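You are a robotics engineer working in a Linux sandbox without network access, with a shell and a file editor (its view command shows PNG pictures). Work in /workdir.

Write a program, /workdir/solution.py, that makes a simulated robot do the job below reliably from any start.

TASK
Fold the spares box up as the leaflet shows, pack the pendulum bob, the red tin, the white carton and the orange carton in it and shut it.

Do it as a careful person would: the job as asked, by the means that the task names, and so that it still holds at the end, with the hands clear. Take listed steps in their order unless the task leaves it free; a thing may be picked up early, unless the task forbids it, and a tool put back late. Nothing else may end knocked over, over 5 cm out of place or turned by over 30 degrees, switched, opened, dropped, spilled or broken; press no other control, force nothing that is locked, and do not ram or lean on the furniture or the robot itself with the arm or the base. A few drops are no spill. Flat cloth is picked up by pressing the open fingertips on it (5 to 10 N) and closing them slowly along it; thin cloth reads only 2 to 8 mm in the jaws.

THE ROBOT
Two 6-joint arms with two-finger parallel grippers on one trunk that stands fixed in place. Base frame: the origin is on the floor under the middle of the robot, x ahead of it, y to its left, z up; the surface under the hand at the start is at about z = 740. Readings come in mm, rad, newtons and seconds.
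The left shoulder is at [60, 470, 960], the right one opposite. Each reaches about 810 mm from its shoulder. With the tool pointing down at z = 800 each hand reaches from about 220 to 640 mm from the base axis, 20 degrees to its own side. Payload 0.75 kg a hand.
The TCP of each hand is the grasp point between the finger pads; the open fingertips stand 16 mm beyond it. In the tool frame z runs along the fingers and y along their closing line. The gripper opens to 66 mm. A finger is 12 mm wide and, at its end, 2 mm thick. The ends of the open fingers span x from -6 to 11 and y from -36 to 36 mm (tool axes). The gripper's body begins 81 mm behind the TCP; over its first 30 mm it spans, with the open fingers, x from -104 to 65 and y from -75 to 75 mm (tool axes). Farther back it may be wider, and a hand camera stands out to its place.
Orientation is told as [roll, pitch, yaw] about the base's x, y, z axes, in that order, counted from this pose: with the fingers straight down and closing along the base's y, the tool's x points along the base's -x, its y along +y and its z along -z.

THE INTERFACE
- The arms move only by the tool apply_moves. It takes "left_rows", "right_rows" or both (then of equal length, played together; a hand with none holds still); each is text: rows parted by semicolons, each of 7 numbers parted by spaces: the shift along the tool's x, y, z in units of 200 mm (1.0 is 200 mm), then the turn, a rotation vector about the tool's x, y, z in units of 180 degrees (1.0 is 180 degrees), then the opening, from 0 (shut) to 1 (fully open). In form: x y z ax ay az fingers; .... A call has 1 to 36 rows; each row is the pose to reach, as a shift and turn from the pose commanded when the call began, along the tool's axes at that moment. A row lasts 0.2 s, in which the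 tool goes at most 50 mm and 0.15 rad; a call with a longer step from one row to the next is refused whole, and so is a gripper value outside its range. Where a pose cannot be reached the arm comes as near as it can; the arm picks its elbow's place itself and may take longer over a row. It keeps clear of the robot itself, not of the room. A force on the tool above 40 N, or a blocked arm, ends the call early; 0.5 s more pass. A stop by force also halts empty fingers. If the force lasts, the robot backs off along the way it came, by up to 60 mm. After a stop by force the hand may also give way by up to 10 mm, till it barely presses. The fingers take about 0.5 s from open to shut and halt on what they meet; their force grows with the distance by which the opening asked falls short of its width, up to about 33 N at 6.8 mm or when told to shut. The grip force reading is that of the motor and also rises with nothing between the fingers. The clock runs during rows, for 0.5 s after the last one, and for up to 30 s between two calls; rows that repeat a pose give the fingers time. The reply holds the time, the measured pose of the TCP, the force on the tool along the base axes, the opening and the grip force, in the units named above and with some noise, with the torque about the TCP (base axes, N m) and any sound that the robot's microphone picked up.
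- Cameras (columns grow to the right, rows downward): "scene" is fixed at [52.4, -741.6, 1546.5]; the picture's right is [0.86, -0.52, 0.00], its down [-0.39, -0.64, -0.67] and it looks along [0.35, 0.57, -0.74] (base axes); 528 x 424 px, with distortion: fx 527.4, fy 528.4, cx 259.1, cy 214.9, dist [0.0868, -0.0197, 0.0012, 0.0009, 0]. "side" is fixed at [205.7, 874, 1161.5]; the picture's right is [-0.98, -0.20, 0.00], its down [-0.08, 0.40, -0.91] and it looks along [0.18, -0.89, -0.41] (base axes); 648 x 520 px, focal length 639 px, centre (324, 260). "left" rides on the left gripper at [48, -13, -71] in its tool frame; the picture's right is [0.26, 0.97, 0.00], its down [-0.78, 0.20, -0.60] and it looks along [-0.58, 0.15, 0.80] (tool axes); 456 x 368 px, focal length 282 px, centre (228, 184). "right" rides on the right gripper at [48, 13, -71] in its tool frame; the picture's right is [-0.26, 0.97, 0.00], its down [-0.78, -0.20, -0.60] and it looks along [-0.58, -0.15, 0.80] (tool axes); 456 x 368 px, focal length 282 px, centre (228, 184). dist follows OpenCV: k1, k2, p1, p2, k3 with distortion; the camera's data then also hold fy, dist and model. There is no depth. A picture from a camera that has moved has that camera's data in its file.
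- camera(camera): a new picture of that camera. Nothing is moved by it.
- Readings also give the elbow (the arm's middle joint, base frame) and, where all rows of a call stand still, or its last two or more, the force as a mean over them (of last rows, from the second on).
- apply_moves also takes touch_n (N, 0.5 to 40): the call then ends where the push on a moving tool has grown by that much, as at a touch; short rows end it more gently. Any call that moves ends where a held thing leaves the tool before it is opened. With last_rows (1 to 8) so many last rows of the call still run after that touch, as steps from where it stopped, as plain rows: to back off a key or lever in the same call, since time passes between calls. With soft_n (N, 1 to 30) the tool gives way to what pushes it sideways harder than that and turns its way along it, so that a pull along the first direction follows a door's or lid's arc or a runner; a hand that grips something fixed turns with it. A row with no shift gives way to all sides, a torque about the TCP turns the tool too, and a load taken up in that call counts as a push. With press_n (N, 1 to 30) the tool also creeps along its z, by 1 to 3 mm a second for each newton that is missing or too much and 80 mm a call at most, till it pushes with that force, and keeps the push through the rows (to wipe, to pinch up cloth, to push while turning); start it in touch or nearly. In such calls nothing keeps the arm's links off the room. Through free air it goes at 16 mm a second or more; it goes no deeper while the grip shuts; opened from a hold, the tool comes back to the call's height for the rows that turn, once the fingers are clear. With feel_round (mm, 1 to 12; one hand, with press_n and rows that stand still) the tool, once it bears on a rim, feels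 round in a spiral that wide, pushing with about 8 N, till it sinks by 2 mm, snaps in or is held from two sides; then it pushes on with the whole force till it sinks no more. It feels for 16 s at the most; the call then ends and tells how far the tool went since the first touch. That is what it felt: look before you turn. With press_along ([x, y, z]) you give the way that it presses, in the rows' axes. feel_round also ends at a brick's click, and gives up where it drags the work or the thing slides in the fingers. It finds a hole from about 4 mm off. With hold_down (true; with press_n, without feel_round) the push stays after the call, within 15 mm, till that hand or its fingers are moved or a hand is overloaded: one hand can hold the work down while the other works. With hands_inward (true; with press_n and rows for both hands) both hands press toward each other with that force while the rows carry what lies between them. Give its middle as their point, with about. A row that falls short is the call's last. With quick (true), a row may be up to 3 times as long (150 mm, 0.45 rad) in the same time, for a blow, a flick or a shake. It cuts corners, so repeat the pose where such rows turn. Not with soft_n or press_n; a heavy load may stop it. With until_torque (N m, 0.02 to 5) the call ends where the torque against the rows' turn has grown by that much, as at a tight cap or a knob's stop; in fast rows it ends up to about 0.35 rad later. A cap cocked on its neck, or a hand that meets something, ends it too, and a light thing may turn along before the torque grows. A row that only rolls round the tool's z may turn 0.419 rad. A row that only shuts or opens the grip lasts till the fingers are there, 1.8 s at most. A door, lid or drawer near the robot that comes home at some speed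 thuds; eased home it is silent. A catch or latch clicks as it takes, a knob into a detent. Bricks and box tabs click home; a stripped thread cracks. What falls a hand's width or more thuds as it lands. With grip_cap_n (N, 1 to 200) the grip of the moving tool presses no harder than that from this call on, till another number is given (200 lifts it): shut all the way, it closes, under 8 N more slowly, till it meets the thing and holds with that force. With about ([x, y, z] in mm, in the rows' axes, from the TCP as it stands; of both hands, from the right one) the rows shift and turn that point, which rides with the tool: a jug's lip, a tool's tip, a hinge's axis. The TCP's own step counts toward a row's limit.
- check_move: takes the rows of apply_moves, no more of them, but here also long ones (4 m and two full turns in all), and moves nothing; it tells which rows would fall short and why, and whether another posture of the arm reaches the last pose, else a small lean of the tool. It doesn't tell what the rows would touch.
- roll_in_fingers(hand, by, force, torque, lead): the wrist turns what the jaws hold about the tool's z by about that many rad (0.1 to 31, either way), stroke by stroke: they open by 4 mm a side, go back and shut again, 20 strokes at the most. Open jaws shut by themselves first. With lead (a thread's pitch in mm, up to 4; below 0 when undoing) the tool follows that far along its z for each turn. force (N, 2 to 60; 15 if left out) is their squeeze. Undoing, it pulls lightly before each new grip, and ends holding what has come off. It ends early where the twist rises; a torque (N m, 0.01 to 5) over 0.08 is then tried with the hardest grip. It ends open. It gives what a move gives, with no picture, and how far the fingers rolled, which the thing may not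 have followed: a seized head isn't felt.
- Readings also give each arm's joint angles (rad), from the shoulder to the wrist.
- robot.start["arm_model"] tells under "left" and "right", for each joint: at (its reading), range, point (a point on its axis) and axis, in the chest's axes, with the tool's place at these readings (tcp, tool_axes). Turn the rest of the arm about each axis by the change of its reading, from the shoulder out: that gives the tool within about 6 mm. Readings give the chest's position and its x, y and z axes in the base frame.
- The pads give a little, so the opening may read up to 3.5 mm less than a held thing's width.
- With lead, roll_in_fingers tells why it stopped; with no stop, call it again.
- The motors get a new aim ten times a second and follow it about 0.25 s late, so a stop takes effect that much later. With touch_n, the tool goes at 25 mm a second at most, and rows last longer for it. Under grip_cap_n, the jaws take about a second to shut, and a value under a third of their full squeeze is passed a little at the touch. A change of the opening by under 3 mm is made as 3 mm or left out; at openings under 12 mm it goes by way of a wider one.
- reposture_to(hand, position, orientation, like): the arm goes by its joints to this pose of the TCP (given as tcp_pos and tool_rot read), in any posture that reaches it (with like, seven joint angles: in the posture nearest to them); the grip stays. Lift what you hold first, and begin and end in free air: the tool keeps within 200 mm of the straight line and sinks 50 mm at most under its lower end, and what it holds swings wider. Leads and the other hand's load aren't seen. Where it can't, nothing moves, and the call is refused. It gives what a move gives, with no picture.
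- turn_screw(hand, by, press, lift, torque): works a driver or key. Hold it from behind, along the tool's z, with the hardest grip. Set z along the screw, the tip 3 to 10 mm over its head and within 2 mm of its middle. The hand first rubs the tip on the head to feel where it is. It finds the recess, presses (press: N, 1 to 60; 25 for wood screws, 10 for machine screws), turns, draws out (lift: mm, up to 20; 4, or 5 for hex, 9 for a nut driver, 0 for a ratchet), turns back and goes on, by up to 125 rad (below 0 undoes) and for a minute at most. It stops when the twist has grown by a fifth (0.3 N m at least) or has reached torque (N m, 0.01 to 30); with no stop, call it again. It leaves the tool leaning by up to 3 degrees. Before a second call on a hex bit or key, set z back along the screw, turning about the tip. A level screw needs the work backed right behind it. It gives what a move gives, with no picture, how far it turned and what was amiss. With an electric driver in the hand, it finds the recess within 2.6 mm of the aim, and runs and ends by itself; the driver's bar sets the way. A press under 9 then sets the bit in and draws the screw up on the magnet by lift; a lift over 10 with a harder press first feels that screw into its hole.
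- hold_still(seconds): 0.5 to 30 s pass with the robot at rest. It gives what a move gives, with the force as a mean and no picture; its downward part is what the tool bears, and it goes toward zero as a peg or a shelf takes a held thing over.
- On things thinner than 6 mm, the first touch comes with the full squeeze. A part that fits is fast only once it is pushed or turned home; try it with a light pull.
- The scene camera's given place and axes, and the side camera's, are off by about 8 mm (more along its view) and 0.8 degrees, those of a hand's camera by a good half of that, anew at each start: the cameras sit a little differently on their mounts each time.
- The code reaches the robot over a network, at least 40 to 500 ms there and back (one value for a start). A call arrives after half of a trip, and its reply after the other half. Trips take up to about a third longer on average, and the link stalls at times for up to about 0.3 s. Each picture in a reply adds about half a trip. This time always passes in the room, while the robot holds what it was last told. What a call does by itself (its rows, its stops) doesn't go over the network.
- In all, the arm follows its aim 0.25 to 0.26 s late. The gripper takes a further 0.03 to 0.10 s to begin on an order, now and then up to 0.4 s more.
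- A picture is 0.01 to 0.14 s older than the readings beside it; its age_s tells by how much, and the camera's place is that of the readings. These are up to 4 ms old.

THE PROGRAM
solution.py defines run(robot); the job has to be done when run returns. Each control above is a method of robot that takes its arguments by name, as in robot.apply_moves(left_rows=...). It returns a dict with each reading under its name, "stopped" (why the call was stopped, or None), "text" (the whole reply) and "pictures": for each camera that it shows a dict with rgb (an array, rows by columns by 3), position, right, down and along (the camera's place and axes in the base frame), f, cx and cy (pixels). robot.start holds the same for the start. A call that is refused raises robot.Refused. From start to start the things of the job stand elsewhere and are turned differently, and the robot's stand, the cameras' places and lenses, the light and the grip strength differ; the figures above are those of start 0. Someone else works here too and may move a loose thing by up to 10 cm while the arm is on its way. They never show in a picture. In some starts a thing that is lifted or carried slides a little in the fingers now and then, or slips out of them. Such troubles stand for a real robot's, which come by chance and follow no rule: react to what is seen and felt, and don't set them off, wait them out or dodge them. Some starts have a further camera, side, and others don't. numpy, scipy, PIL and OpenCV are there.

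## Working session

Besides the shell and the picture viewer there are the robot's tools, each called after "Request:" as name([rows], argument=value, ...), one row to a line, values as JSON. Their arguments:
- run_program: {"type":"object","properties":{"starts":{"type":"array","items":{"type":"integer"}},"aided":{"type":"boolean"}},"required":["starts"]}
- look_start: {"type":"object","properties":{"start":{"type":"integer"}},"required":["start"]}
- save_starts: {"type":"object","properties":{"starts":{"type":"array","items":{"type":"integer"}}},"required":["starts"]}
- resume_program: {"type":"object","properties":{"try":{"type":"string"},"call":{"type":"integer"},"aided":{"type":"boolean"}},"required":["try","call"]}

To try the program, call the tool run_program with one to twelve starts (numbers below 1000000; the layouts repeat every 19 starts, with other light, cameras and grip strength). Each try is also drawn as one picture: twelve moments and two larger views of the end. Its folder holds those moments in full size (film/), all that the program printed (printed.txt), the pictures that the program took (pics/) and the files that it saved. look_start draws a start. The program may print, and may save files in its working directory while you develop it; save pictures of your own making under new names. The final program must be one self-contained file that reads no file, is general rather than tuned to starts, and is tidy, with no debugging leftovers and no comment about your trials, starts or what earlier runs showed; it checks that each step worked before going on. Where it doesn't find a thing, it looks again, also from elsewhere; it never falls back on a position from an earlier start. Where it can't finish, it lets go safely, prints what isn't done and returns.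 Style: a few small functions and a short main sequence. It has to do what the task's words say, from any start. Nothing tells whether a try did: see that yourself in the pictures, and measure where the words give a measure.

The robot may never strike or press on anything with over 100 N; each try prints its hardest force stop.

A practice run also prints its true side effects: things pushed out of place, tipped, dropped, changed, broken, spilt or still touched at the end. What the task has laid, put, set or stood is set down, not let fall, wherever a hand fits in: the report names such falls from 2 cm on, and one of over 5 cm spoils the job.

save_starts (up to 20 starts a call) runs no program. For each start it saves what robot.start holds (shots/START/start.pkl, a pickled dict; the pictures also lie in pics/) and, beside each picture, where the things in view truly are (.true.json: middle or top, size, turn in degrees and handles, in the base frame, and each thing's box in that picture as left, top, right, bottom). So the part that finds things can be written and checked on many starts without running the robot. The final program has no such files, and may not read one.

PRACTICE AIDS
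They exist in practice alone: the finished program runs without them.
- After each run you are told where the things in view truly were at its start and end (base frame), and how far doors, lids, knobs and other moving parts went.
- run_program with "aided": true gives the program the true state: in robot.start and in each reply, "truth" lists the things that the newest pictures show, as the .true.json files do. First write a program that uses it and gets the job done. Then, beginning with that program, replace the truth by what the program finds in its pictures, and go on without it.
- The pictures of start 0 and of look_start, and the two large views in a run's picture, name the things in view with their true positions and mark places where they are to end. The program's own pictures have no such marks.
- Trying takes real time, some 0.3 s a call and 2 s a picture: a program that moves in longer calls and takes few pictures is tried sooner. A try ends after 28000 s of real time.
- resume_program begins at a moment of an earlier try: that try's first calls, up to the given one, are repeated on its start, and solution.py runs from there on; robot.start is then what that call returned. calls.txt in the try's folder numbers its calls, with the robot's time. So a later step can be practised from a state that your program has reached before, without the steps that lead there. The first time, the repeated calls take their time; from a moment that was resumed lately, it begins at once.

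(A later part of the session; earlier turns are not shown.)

```bash
cd /workdir; ls; wc -l src/*
```

```text
__pycache__
boxfit.py
build.py
cal3.py
cal4.py
cal5.py
cal_fit.pkl
calan.py
calan2.py
colstat.py
dev.py
dev2.py
ed.py
exp.py
fold.py
fran.py
go.sh
itemstat.py
kan.py
last.sh
layouts.py
logs.sh
mont.py
off.py
offv.py
old
pics
rect1.py
rectall.py
runs
shots
solution.py
src
start0
strip.py
t1.py
t2.py
t3.py
t4.py
t_cal.py
t_search.py
t_things.py
tips.py
v
viz.py
      0 src/__pycache__
    180 src/carry.py
    327 src/core.py
    351 src/fold.py
      1 src/head.txt
    162 src/lid.py
     72 src/look.py
     36 src/main.py
    281 src/sight.py
     79 src/things.py
   1489 total
```

```bash
cd /workdir; cat src/head.txt src/core.py
```

```text
"""Fold the spares box up, pack four things in it and shut it."""
import re
from collections import Counter, namedtuple
from itertools import product

import numpy as np
import cv2
from scipy.spatial.transform import Rotation

DEG = np.pi / 180
X, Y, Z = np.eye(3)
TABLE = 740.0
JOINTS = [0, 1, 3, 4, 5, 6]
GAP = 66.0
TIP = np.array([2.7, 0.0, 16.0])
STIFFNESS = np.array([82, 295, 283, 46, 60, 15])
STAND = (180, 842)
REST = {"left": (320, 400, 960), "right": (300, -570, 980)}
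HULL = np.array([(x, y, z) for y0, z, xs in ((36, 16, (-2, 8)), (75, -75, (-30, 35)), (25, -65, (65,)), (25, -90, (-104,)), (30, -200, (-30, 30)))
                 for x in xs for y in (-y0, y0)], float)
Row = namedtuple("Row", "aim grip sense wanted load")
Spot = namedtuple("Spot", "T grip load", defaults=[np.zeros(6)])


def vec(*a):
    return np.array(a, float)


def unit(a):
    return a / np.linalg.norm(a)


def turn(axis, degrees):
    return cv2.Rodrigues(unit(vec(*axis)) * degrees * DEG)[0]


def cos_sin(degrees):
    return np.cos(degrees * DEG), np.sin(degrees * DEG)


def heading(way):
    return np.arctan2(way[1], way[0]) / DEG


def lean(toward, degrees):
    """The way that fingers point when they lean by so much from straight down, their tips toward a direction."""
    return unit(toward * (1, 1, 0)) * np.sin(degrees * DEG) - Z * np.cos(degrees * DEG)


def rotvec(R):
    return Rotation.from_matrix(R).as_rotvec()


def frame(p=(0, 0, 0), R=np.eye(3)):
    T = np.eye(4)
    T[:3, :3], T[:3, 3] = R, p
    return T


def twist(x):
    return frame(x[:3], cv2.Rodrigues(vec(*x[3:6]))[0])


def untwist(T):
    return np.r_[T[:3, 3], rotvec(T[:3, :3])]


def camera_frame(picture):
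    axes = np.column_stack([picture[name] for name in ("right", "down", "along")])
    return frame(picture["position"], Rotation.from_matrix(axes).as_matrix())


def inv(T):
    return frame(-T[:3, :3].T @ T[:3, 3], T[:3, :3].T)


def put(T, points):
    return np.asarray(points, float) @ T[:3, :3].T + T[:3, 3]


def about(point, R):
    return frame(point - R @ point, R)


def blend(A, B, t):
    R = A[:3, :3] @ cv2.Rodrigues(t * rotvec(A[:3, :3].T @ B[:3, :3]))[0]
    return frame(A[:3, 3] + t * (B[:3, 3] - A[:3, 3]), R)


def clear_of_stand(T):
    points = put(T, HULL)
    return bool(np.all((points[:, 0] > STAND[0]) | (points[:, 2] > STAND[1])))


class Arm:
    """One arm: its kinematics, the errors of its readings, and moves that allow for joint friction."""

    def __init__(self, rig, side):
        model = rig.robot.start["arm_model"][side]
        chest = vec(*rig.robot.start["chest position"])
        self.rig, self.side = rig, side
        self.zero = vec(*model["at"])[JOINTS]
        self.limits = np.array(model["range"])[JOINTS]
        self.points = np.array(model["point"])[JOINTS] + chest
        self.axes = np.array([unit(vec(*a)) for a in np.array(model["axis"])[JOINTS]])
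        self.home = frame(model["tcp"] + chest, Rotation.from_matrix(np.array(model["tool_axes"]).T).as_matrix())
        self.errors = np.zeros(17)
        self.mount = inv(self.forward(self.q)[0]) @ camera_frame(rig.robot.start["pictures"][side])
        self.row = Row(self.q, 1.0, np.zeros(6), self.q, np.zeros(6))

    def read(self, key):
        return self.rig.last[f"{self.side}_{key}"]

    @property
    def q(self):
        return vec(*self.read("joint angles"))[JOINTS]

    @property
    def grip(self):
        return self.row.grip

    @property
    def pose(self):
        return self.truly(self.q)[0]

    @property
    def width(self):
        return self.read("grip_width")

    def tip(self, finger=0):
        return tip_of(self.pose, self.width / GAP, finger)

    def out_to(self, point):
        """The level way from the shoulder to a point."""
        return (point - self.points[1]) * (1, 1, 0)

    def truly(self, q, errors=None):
        """Where the tool really is at readings q, and its Jacobian: the errors are joint offsets, then the shoulder's shift and tilt."""
        errors = self.errors if errors is None else errors
        T, J, _ = self.forward(q + errors[:6])
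        return frame(self.points[1]) @ twist([*errors[6:11], 0]) @ frame(-self.points[1]) @ T, J

    def eye(self, q, errors=None):
        """Where the hand's camera really is at readings q: the last six errors are those of its mount."""
        errors = self.errors if errors is None else errors
        return self.truly(q, errors)[0] @ self.mount @ twist(errors[11:])

    def forward(self, q):
        T, points, axes = np.eye(4), np.zeros((6, 3)), np.zeros((6, 3))
        for j in range(6):
            points[j], axes[j] = put(T, self.points[j]), T[:3, :3] @ self.axes[j]
            T = T @ about(self.points[j], cv2.Rodrigues(self.axes[j] * (q[j] - self.zero[j]))[0])
        T = T @ self.home
        return T, np.vstack([np.cross(axes, T[:3, 3] - points).T, axes.T]), points

    def solve(self, goal, q):
        """Joint readings near q that put the tool truly at goal, and what is left over in mm."""
        weight = vec(1, 1, 1, 150, 150, 150)
        for _ in range(40):
            T, J = self.truly(q)
            miss = weight * np.r_[goal[:3, 3] - T[:3, 3], rotvec(goal[:3, :3] @ T[:3, :3].T)]
            if np.linalg.norm(miss) < 0.05:
                break
            J = J * weight[:, None]
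            dq = np.linalg.solve(J.T @ J + 20 * np.eye(6), J.T @ miss)
            q = np.clip(q + dq * min(1, 0.3 / np.abs(dq).max()), self.limits[:, 0] + 0.04, self.limits[:, 1] - 0.04)
        return q, np.linalg.norm(miss)

    def lag(self, q, sense, press=0):
        """By how much each joint trails its aim when it has last moved in the given sense; pressing down takes weight off the gears."""
        points = self.forward(q)[2]
        reach, borne = np.linalg.norm((points[4] - points[1])[:2]) / 500, max(0.2, abs(1 - press / 14))
        return sense * vec(3, 12 * reach * borne, 8.5 * borne, 4.5, 4.5, 4.5) / 1000 + vec(0, -2 * reach, 0, 0, -1, 0) / 1000

    def plan(self, way, step, spin, slack):
        """Rows along straight lines through way, a list of Spots."""
        rows = [self.row]
        last = Spot(self.truly(self.row.wanted)[0], self.grip, self.row.load)
        for goal in way:
            count = max(rows_between(last.T, goal.T, step, spin), int(np.ceil(np.linalg.norm((goal.load - last.load)[:3]) / 10)))
            for t in np.arange(1, count + 1) / count:
                q, miss = self.solve(blend(last.T, goal.T, t), rows[-1].wanted)
                if miss > slack:
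                    raise Stuck(f"the {self.side} hand cannot reach {goal.T[:3, 3].round()}")
                rows += self.onward(rows[-1], q, last.grip + t * (goal.grip - last.grip), last.load + t * (goal.load - last.load))
            last = goal
        return rows[1:]

    def onward(self, row, q, grip, load=np.zeros(6)):
        """The rows after a row that bring the joints to q while the tool pushes with a load."""
        sense = np.clip(row.sense + (q - row.wanted) / 0.001, -1, 1)
        aim = q + self.lag(q, sense, -load[2]) + self.truly(q)[1].T @ load / 1000 / STIFFNESS
        return self.toward(row.aim, Row(aim, grip, sense, q, load))

    def toward(self, aim, row):
        """Rows that are short enough, from an aim to a row."""
        parts = rows_between(self.forward(aim)[0], self.forward(row.aim)[0], 46, 8)
        return [row._replace(aim=aim + share * (row.aim - aim)) for share in np.arange(1, parts + 1) / parts]

    def text(self, rows):
        back, lines = inv(self.forward(self.row.aim)[0]), []
        for row in rows:
            T = back @ self.forward(row.aim)[0]
            lines.append(" ".join(f"{x:.6f}" for x in [*T[:3, 3] / 200, *rotvec(T[:3, :3]) / np.pi, np.clip(row.grip, 0, 1)]))
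        return ";".join(lines)

    def move(self, *way, **options):
        return self.rig.move({self: way}, **options)

    def posture(self, T):
        """Joint readings that put the tool at T with the wrist well inside its range, or None."""
        q = vec(heading(self.out_to(T[:3, 3])) * DEG * self.axes[0, 2], 0.5, 1.4, 0, 1.2, 0)
        tilt = self.truly(q)[0][:3, :3].T @ T[:3, :3]
        q[5] = np.arctan2(tilt[1, 0] - tilt[0, 1], tilt[0, 0] + tilt[1, 1]) * np.sign(self.axes[5] @ self.home[:3, 2])
        q, miss = self.solve(T, q)
        return q if miss < 1 and q[4] > 0.3 and abs(q[5]) < 2.9 and clear_of_stand(T) else None

    def reaches(self, *way):
        return all(self.posture(spot.T) is not None for spot in way)

    def strain(self, *way):
        """How far the wrist has to twist for a way; infinite if it is out of reach."""
        postures = [self.posture(spot.T) for spot in way]
        return max(np.inf if q is None else abs(q[5]) for q in postures)

    def swing(self, row, goal, grip):
        """The rows after a row that turn the joints evenly to goal, but do not let the tool sag."""
        rows, (A, B) = [row], (self.truly(q)[0] for q in (row.wanted, goal))
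        count = max(rows_between(A, B, 36, 7), int(abs(goal - row.wanted).max() / 0.13))
        for t in np.arange(1, count + 1) / count:
            q = row.wanted + t * (goal - row.wanted)
            q = self.solve(raised(Spot(self.truly(q)[0], 0), A[2, 3] + t * (B[2, 3] - A[2, 3])).T, q)[0]
            rows += self.onward(rows[-1], q, row.grip + t * (grip - row.grip))
        return rows[1:]

    def rest(self):
        self.fly(Spot(frame(REST[self.side], aimed(Y)), 1))
        self.rig.abroad.discard(self)

    def travel(self, *way, over=None, stay=False):
        """Fly somewhere, once the other arm is out of the way; that one may stay if it has said so."""
        for arm in self.rig.abroad - {self}:
            arm.rest()
        self.rig.abroad = set() if stay else {self}
        return self.fly(*way, over=over)

    def fly(self, *way, over=None):
        """Move through free air, above the box or above a given height."""
        over = self.rig.headroom if over is None else over
        if not self.reaches(*way):
            raise Stuck(f"the {self.side} hand cannot reach {way[-1].T[:3, 3].round()}")
        rows = self.plan([raised(Spot(self.truly(self.row.wanted)[0], self.grip), over)], 36, 7, np.inf)
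        for spot in filter(self.reaches, (raised(way[0], over), *way)):
            rows += self.swing(rows[-1], self.posture(spot.T), spot.grip)
        return self.rig.play({self: rows}, free=True)


def raised(spot, height):
    return spot._replace(T=frame(Z * max(height - spot.T[2, 3], 0)) @ spot.T)


def rows_between(A, B, step, spin):
    shift, angle = np.linalg.norm(B[:3, 3] - A[:3, 3]), np.linalg.norm(rotvec(A[:3, :3].T @ B[:3, :3]))
    return int(max(shift / step, angle / (spin * DEG))) + 1


class Stuck(Exception):
    """The job cannot go on."""


class Rig:
    """The robot with its two arms and its newest readings."""

    def __init__(self, robot):
        self.robot, self.last, self.headroom, self.sounds = robot, robot.start, TABLE + 100, ""
        self.left, self.right = Arm(self, "left"), Arm(self, "right")
        self.abroad = {self.left, self.right}

    def move(self, ways, step=30, spin=6, free=False, **options):
        """Take the arms along their ways together; in free air a way may fall short."""
        return self.play({arm: arm.plan(way, step, spin, np.inf if free else 4) for arm, way in ways.items()}, free, **options)

    def play(self, plans, free, **options):
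        """Play the arms' rows; false if a force stopped them. A stop sets the aims of both arms to where they are."""
        moved = list(plans)
        while any(plans.values()):
            length = min(36, max(map(len, plans.values())))
            part = {arm: (rows + [rows[-1] if rows else arm.row] * length)[:length] for arm, rows in plans.items()}
            self.last = self.robot.apply_moves(**{f"{arm.side}_rows": arm.text(rows) for arm, rows in part.items()}, **options)
            self.sounds += " ".join(str(self.last[key]) for key in self.last if "sound" in key or "heard" in key)
            stopped = self.last["stopped"]
            slipped = re.search(r"row (\d+).*held thing", stopped or "")
            done = int(slipped[1]) if slipped else length
            for arm, rows in part.items():
                arm.row, plans[arm] = rows[done - 1], plans[arm][done:]
            for arm in (self.left, self.right) if stopped else ():
                if slipped:
                    plans[arm] = arm.toward(arm.q, arm.row) + plans.get(arm, [])
                arm.row = arm.row._replace(aim=arm.q, wanted=arm.q, load=np.zeros(6))
            if stopped and not slipped:
                return False
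        for arm in moved if free else ():
            arm.row = arm.row._replace(aim=arm.q + arm.lag(arm.q, arm.row.sense), wanted=arm.q, load=np.zeros(6))
        return True


def hand(tip, R, grip, finger=0, push=np.zeros(3)):
    """The Spot that puts a fingertip at tip, pushing with a force: finger is +1 or -1 along the tool's y, or 0 for their middle."""
    lever = R @ (TIP + Y * finger * (grip * GAP / 2 + 0.8))
    return Spot(frame(tip - lever, R), grip, np.r_[push, np.cross(lever, push)])


def tip_of(T, grip, finger=0):
    return put(T, TIP + Y * finger * (grip * GAP / 2 + 0.8))


def aimed(closing, pointing=-Z):
    """The tool's axes for fingers that point as given and close as nearly as can be along closing."""
    z = unit(pointing)
    y = unit(closing - (closing @ z) * z)
    return np.column_stack([np.cross(y, z), y, z])


def note(*args):
    note.hook(*args)


note.hook = lambda *args: None
```

```bash
cd /workdir; cat src/fold.py
```

```text
from carry import *

LIFTS = {"inner wall": (0, 142.3, 47.2), "left side": (86.5, -30, 49.5), "right side": (-86.5, -30, 49.5)}
WIDEST = GAP + 1.6
SKEW = -3
FAR_SIDE, NEAR_SIDE, BACK_EARS, FRONT, LID_UP, PACKING = (362, -170), (382, -170), (368, -172), (368, -100), (368, -55), (375, 0)


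def slide(job, goal, place, opening):
    """Press two fingertips on a place of the box and slide it to a goal."""
    arm, box = job.right, job.box

    def spot(T, lift=0, push=np.zeros(3)):
        R = T[:3, :3] @ aimed(flip * Y, lean(X, slant))
        return hand(put(T, (*place, CARD + 1 + lift)), R, opening / GAP, 0, push)
    for slant, flip in product((12, 24, 36), (1, -1)):
        if arm.strain(spot(box.T, 80), spot(box.T), spot(goal), spot(goal, 80)) < 2.5:
            break
    arm.travel(spot(box.T, 80))
    arm.move(spot(box.T, 10), spot(box.T), spot(box.T, 0, -13 * Z), step=20)
    on_box, aim, onward = put(inv(box.T), arm.tip()), box.T, goal
    for _ in range(3):
        short = (put(goal, on_box) - arm.tip()) * (1, 1, 0)
        if aim is not box.T:
            if np.linalg.norm(short) < 4:
                break
            onward = frame(short * min(1, 15 / np.linalg.norm(short))) @ aim
        pull = 5 * short / max(np.linalg.norm(short), 5)
        arm.move(*[spot(blend(aim, onward, t), 0, pull - 13 * Z) for t in np.linspace(0.1, 1, 10)], step=10, spin=3)
        aim = onward
    aim = frame((arm.tip() - put(goal, on_box)) * (1, 1, 0)) @ goal
    arm.move(spot(aim, 0, -13 * Z), spot(aim), spot(aim, 12), spot(aim, 80), step=20, free=True)
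    job.know(Box(aim, box.angles))


def place_box(job, place, square=False):
    """Slide the box to a working place; to square it as well, by the far back ear while that lies flat."""
    for _ in range(6):
        askew = SKEW - heading(job.box.along(1, 0, 0)) if square else 0
        if np.linalg.norm(job.box.T[:2, 3] - place) < 12 and abs(askew) < 4:
            return
        goal = frame((*place, TABLE), turn(Z, askew) @ job.box.T[:3, :3])
        slide(job, goal, *(((111, -112), 42) if abs(askew) >= 4 else ((0, -10), 20)))
        job.see(job.right, -30)
    if np.linalg.norm(job.box.T[:2, 3] - place) > 20 or abs(askew) > 10:
        raise Stuck("the box could not be slid into reach")


class Straddle:
    """A hand astride a crease: the heel finger pins the flat card inside it, the other one works the panel outside."""

    def __init__(self, arm, box, name):
        *place, self.length = LIFTS[name]
        out = np.cross(Z, PANELS[name].axis)
        self.arm, self.name, self.out = arm, name, box.along(*out)
        self.H = box.T @ frame((*place, 0), np.column_stack([out, np.cross(Z, out), Z]))
        strains = {}
        for self.heel in (1, -1):
            strains[self.heel] = arm.strain(self.spot(10, -4, 60), self.spot(10, 25, 60))
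        self.heel = min(strains, key=strains.get)

    def axes(self, tilt):
        return aimed(-self.heel * self.out, lean(self.out, tilt))

    def spot(self, inside, tilt, width, squeeze=0, height=CARD, press=0, pull=0):
        push = -Z * press * np.interp(tilt, (20, 45), (1, 0.7)) - self.out * pull
        spot = hand(put(self.H, (-inside, 0, height)), self.axes(tilt), max(width - 1.6, 0) / GAP, self.heel, push)
        return spot._replace(grip=max(spot.grip - squeeze / GAP, 0))

    def edge(self, inside, angle):
        """How far the panel's edge is from the heel, and at what tilt."""
        c, s = cos_sin(angle)
        x, z = inside + self.length * c + 1.5 * s, self.length * s - 1.5 * c - 1.5
        return np.hypot(x, z), np.arctan2(z, x) / DEG


def pinch_up(fingers, last, pin=None):
    """Pinch a flat panel between its edge and the heel, which creeps on to last mm inside the crease, and roll the hand over the heel."""
    arm, length, spot = fingers.arm, fingers.length, fingers.spot
    first, pull = min(WIDEST - length - 4, 16), 9 if pin else 2
    wide = first + length + 4
    arm.travel(spot(first, -4, wide, height=75))
    arm.move(spot(first, -4, wide, height=12), spot(first, -4, wide), spot(first, -4, wide, press=14), step=14)
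    note("press", arm)
    bite = [spot(first - t, -4 + t / 2, length + first - t, 1.5, press=16, pull=pull * t / 3) for t in (1, 2, 3, 3)]
    roll = []
    for angle in (2, 5, 10, 16, 23, 30, 37, 45):
        inside = np.interp(angle, (0, 30), (first - 4, last))
        width, tilt = fingers.edge(inside, angle)
        roll.append(spot(inside, tilt, width, 3, press=16, pull=pull))
    pin.bear(arm, bite + roll, spin=8) if pin else arm.move(*bite, *roll, spin=8)
    note("rolled", arm)
    eased = [spot(last, tilt, arm.width + 1.6, height=height)._replace(grip=arm.grip) for height in (CARD, 6)]
    free = spot(last + 4, tilt, WIDEST, height=9)
    pin.bear(arm, [*eased, free, free], step=8) if pin else arm.move(*eased, free, free, step=8)
    arm.move(free._replace(T=frame(Z * 55) @ free.T @ frame(-Z * 25)), free=True)


class Pin:
    """A hand that pins the base with its fingertips, leaning back out of the other one's way."""

    def __init__(self, arm, box, v, slant):
        back = box.along(0, 1 if arm.side == "left" else -1, 0)
        R = aimed(np.cross(Z, back), lean(-back, slant))
        self.arm, self.at = arm, box.at(0, v, CARD + 5 * np.sin(slant * DEG))
        self.R = max((R, R @ turn(Z, 180)), key=lambda axes: axes[2, 0])

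    def __enter__(self):
        self.arm.travel(self.lifted(95), stay=True)
        self.arm.move(self.lifted(10), self.lifted(0), self.against(np.zeros(3)), step=20)
        return self

    def __exit__(self, *_):
        self.arm.move(self.lifted(0), self.lifted(15), self.lifted(110), step=20, free=True)
        self.arm.rest()

    def lifted(self, height):
        return hand(self.at + Z * height, self.R, 0.3)

    def against(self, force):
        """The Spot that takes most of a force which the other hand puts on the blank."""
        return hand(self.at, self.R, 0.3, 0, -0.7 * force * (1, 1, 0) - Z * 16)

    def bear(self, arm, way, **options):
        """Let the other arm work along a way, and push back meanwhile."""
        return arm.rig.move({arm: way, self.arm: [self.against(spot.load[:3]) for spot in way]}, **options)


def sweep(fingers, pin, angle, goal):
    """Push a raised side far over with the outer finger and keep it there, so that it springs back upright."""
    arm, length = fingers.arm, fingers.length

    def spot(bend, clear=0, lift=0, push=1):
        c, s = cos_sin(bend)
        lever = np.interp(bend, (angle, 100), (length, length - 12))
        x, z = (length if bend < 90 else lever) * c + 1.5 * s, max(length * s - 13, 2) if bend < 90 else lever * s + 1.5 - 1.5 * c
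        force = push * fingers.H[:3, :3] @ vec(-6.5 * (s if bend > 90 else 1), 0, 6.5 * min(c, 0))
        return hand(put(fingers.H, (x + clear, 0, z + lift)), fingers.axes(0), np.interp(bend, (30, 80), (0.95, 0.5)), -fingers.heel, force)
    arm.travel(spot(angle, 7, 80, 0))
    arm.move(spot(angle, 7, 0, 0), spot(angle, 0, 0, 0), step=14)
    pin.bear(arm, [spot(bend) for bend in np.linspace(angle, goal, 21)])
    note("swept", arm)
    arm.rig.robot.hold_still(seconds=30)
    pin.bear(arm, [spot(bend, push=0) for bend in np.linspace(goal, 60, 8)])
    arm.move(spot(60, 5, 60, 0), free=True)


def fold_side(job, name, place, goal):
    ears = {name.replace("side", end): (-12, 0, 12) for end in ("front ear", "back ear")}
    for _ in range(7):
        if job.box.angles[name] > 76:
            return
        if job.box.angles[name] < 16:
            place_box(job, place)
            pinch_up(Straddle(job.right, job.box, name), 7)
            job.see(job.right, -20, {name: (0, 24, 44)})
        else:
            with Pin(job.left, job.box, 60, 40) as pin:
                job.see(job.right, -60)
                sweep(Straddle(job.right, job.box, name), pin, job.box.angles[name], goal)
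            job.see(job.right, -20, {name: (0, 84, 108), **ears})
    raise Stuck(f"the {name} is not folded up")


def twist_ear(arm, pin, box, name):
    """Take an ear loosely between the fingers and twist it round, far enough for it to spring back square."""
    u, v = np.sign(PANELS[name].outline[0])
    hinge, start = box.at(88 * u, 83.3 * v, 24), box.angles[name]

    def spot(bend, width, lift=0):
        c, s = cos_sin(bend)
        R = aimed(flip * box.along(u * c, v * s, 0), lean(arm.out_to(hinge), slant))
        return hand(hinge + box.along(-42 * u * s, 42 * v * c, lift), R, width / GAP)
    for slant, flip in product(range(0, 30, 5), (1, -1)):
        way = [spot(bend, 8) for bend in np.linspace(start, 160, 24)]
        if arm.reaches(spot(start, 26, 65), *way) and abs(arm.posture(way[0].T)[5] - arm.posture(way[-1].T)[5]) < np.pi:
            break
    arm.travel(spot(start, 26, 65))
    arm.move(spot(start, 26), spot(start, 8), spot(start, 8), step=14)
    pin.bear(arm, way, spin=7.5)
    note("twisted", arm)
    pin.bear(arm, [spot(bend, 8) for bend in np.linspace(150, 82, 11)] + [spot(82, 24)] * 2, spin=7.5)
    arm.move(spot(82, 24, 65), free=True)


def fold_ears(job, end, arm, pin, v):
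    """Fold both ears at one end of the box in."""
    with pin:
        job.see(arm, v)
        for name in (f"left {end} ear", f"right {end} ear"):
            for _ in range(3):
                if job.box.angles[name] < 55:
                    twist_ear(arm, pin, job.box, name)
                    job.see(arm, v, {name: (-10, 78, 78)})
            if job.box.angles[name] < 55:
                raise Stuck(f"the {name} is not folded in")


def lift_inner_wall(job):
    for _ in range(6):
        if job.box.angles["inner wall"] + job.box.angles["wall top"] > 9:
            return
        place_box(job, BACK_EARS)
        pinch_up(Straddle(job.right, job.box, "inner wall"), 4)
        job.see(job.right, 60, {"inner wall": (0, 12, 32)})
    raise Stuck("the front could not be lifted")


def true_side(arm, pin, box, name):
    """Push a side that has sprung outward upright again with the shut fingers."""
    start, point = box.angles[name], (np.sign(PANELS[name].crease[0]) * 134, 45)
    out = arm.out_to(put(box.frames()[name], (*point, 0)))

    def spot(bend, clear=0, lift=0, push=0):
        T = box.bent({name: bend}).frames()[name]
        return hand(put(T, (*point, -8.5 - clear)) + R[:, 2] * 18 + Z * lift, R, 0, 0, T[:3, 2] * push)
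    for slant, toward, yaw in product(range(0, 46, 9), (out, -X), (90, 120, 60, 150, 30, 180, 0)):
        R = aimed(turn(Z, yaw) @ out, lean(toward, slant))
        way = [spot(bend, push=1.5) for bend in np.linspace(start, 94, 5)]
        if arm.reaches(spot(start, 16, 60), spot(start, 16), *way[::2], spot(78, 0, 70)):
            break
    arm.travel(spot(start, 12, 60))
    arm.move(spot(start, 12), spot(start), step=20)
    pin.bear(arm, way)
    note("trued", arm)
    pin.bear(arm, [spot(bend) for bend in np.linspace(94, 78, 5)])
    arm.move(spot(78, 2, 30), spot(78, 2, 70), free=True)


class Front:
    """A hand at the front wall, its fingers closing across it."""

    def __init__(self, arm, box, *trial):
        self.box, strains = box, {}
        for self.outer in (1, -1):
            strains[self.outer] = arm.strain(self.spot(*trial))
        self.outer = min(strains, key=strains.get)

    def spot(self, place, finger, width, slant, aside, push=(0, 0)):
        """The Spot with the outer (+1) or inner (-1) fingertip at a place, given as v and height."""
        v = self.box.along(0, 1, 0)
        R = aimed(self.outer * v, turn(v, -aside) @ lean(-v, slant))
        return hand(self.box.at(0, *place), R, max(width - 1.6, 0) / GAP, finger * self.outer, self.box.along(0, *push))


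def scoop_front(arm, pin, box):
    """Scoop the front up by its raised edge and stand it up."""
    spot = Front(arm, box, (88, 85), 1, 36, 28, 15).spot

    def rising(bend, push=1):
        c, s = cos_sin(bend)
        push *= np.interp(bend, (15, 40, 90), (6, 4, 3))
        below = np.interp(bend, (5, 45), (8, 17))
        return spot((86.5 + 102 * c - below * np.interp(bend, (60, 90), (0.5, -0.1)), max(102 * s - below, 1)), 1, 36, 28, bend / 6, (-push, 0))
    arm.travel(spot((195, 70), 1, 36, 28, 0))
    arm.move(spot((195, 10), 1, 36, 28, 0), spot((195, 1), 1, 36, 28, 0), spot((195, 1), 1, 36, 28, 0, (0, -1)), step=14)
    pin.bear(arm, [spot((185, 1), 1, 36, 28, 0, (-2, -1)), rising(5)], step=4)
    note("scoop", arm)
    pin.bear(arm, [rising(bend) for bend in (5, 5.5, 6, 7, 8, 9, 10.5, 12, *range(14, 97, 2))])
    note("up", arm)
    pin.bear(arm, [rising(bend, 0) for bend in range(90, 45, -8)])
    arm.move(spot((160, 125), 1, 36, 28, 8), free=True)


def crease_top(arm, box):
    """Clamp the inner wall and the wall's top flat, and bend them over the front wall's end."""
    front, start = Front(arm, box, (130, 25), -1, 5, -40, 0), box.angles["front wall"]
    low = min(start - 10, 25)

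    def spot(bend, inside, width, tilt, lift=0, press=0):
        c, s = cos_sin(bend)
        return front.spot(vec(86.5, 1.5 + lift) + (49 - inside) * vec(c, s) + 1.5 * vec(-s, c), -1, width, -tilt, 0, (0, -press))
    arm.travel(spot(start, 10, 62, 5, 75))
    arm.move(spot(start, 10, 62, 5, 8), spot(start, 10, 62, 5), step=14)
    note("down", arm)
    arm.move(*[spot(start - 5 * t, 10 - 3 * t, 62 - 50 * t, 5, 0, 2) for t in np.linspace(0, 1, 10)])
    note("narrow", arm)
    arm.move(*[spot(start - 5 + (low - start + 5) * t, 7 - 5 * t, 12 - 3 * t, 5 + 10 * t, 0, 4) for t in np.linspace(0, 1, 5)])
    arm.move(*[spot(low, 1.5, 4.6, 15, 0, 4)._replace(grip=0)] * 4)
    note("clamp", arm)
    arm.move(*[spot(low, 1.5, 4.6, tilt, 0, 5)._replace(grip=0) for tilt in (25, 35, 45)], spin=3)
    note("bent", arm)
    arm.rig.robot.hold_still(seconds=20)
    arm.move(spot(low + 5, 1.5, 4.6, 15)._replace(grip=0), spot(low + 5, 8, 30, 10, 5), spin=3)
    arm.move(spot(low + 5, 8, 30, 10, 90), free=True)


def roll_front(arm, pin, box):
    """Stand the front wall up with the outer finger, roll the inner wall over the ears with the inner one and squeeze it home."""
    front = Front(arm, box, (88, 85), 1, 36, 28, 15)
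    spot = front.spot

    def rolling(bend, ahead):
        c, s = cos_sin(bend)
        v, z = vec(80, 53) + 36 * vec(-s, c) + 1.5 * vec(c, s)
        slant = np.interp(bend, (90, 130), (30, 0))
        return spot((v, z - ahead), -1, (88 - v) / cos_sin(slant)[0], slant, 15, (0, -6 * s))
    corner = 86.5 + 49 * cos_sin(box.angles["front wall"])[0]
    arm.travel(spot((corner + 16, 125), -1, 52, 35, 15))
    arm.move(spot((corner + 16, 66), -1, 52, 35, 15), step=14)
    pin.bear(arm, [spot(place, -1, 52, 35, 15, (-3, -1)) for place in ((corner, 67), (90, 68), (75, 66), (62, 63), (46, 60), (46, 60))], step=4)
    note("stood", arm)
    bend, ahead = 90, 0
    for _ in range(14):
        height = put(inv(box.T), tip_of(arm.pose, arm.width / GAP, -front.outer))[2]
        reached = 90 + np.arcsin(np.clip((54 - height) / 36, 0, 1)) / DEG
        if height < 24:
            break
        ahead = np.clip(ahead + (3 if reached < bend - 4 else -1), 0, 14)
        bend = reached + 12
        pin.bear(arm, [rolling(bend, ahead)], step=5, spin=3)
        note("roll", arm)
    arm.move(*[spot((88, 20), 1, width, 0, 15, (0, -3)) for width in np.repeat(np.linspace(arm.grip * GAP, 0, 8), 2)])
    note("squeeze", arm)
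    arm.move(spot((88, 20), 1, 0, 0, 15, (0, -15)), step=3)
    arm.move(spot((84, 20), 0, 10, 0, 15), spot((80, 20), 0, 40, 0, 15), spot((80, 20), 0, 40, 0, 15), step=3)
    note("release", arm)
    arm.move(spot((80, 110), 0, 60, 0, 15), free=True)


def fold_front(job):
    """Stand the front wall up and roll the inner wall in until its tabs click."""
    left, right, rolled = job.left, job.right, {"front wall": (0, 89, 89), "wall top": (0, 82, 82), "inner wall": (0, 98, 98)}
    for _ in range(9):
        angles = job.box.angles
        if angles["front wall"] < 20 and angles["wall top"] < 40:
            lift_inner_wall(job)
            place_box(job, FRONT)
            with Pin(right, job.box, -35, 30) as pin:
                job.see(left, 90)
                scoop_front(left, pin, job.box)
            job.see(left, 90, {"front wall": (0, 41, 61), "inner wall": (0, 14, 34)})
        elif angles["wall top"] < 42:
            place_box(job, FRONT)
            job.see(right, 90)
            crease_top(right, job.box)
            job.see(right, 90, {"front wall": (0, 32, 52), "wall top": (0, 57, 80), "inner wall": (0, 12, 40)})
        else:
            job.rig.sounds = ""
            with Pin(right, job.box, -35, 30) as pin:
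                job.see(left, 90)
                for name in ("left side", "right side"):
                    if job.box.angles[name] < 80:
                        true_side(left, pin, job.box, name)
                        job.see(left, 90, {name: (70, 84, 94)})
                roll_front(left, pin, job.box)
            job.see(left, 60, rolled)
            if "click" in job.rig.sounds and job.box.angles["front wall"] > 80:
                square = dict.fromkeys(["left side", "right side", "left front ear", "right front ear", "front wall"], 89.3)
                return job.know(job.box.bent({**square, "wall top": 82, "inner wall": 97}))
    raise Stuck("the inner wall has not clicked home")
```

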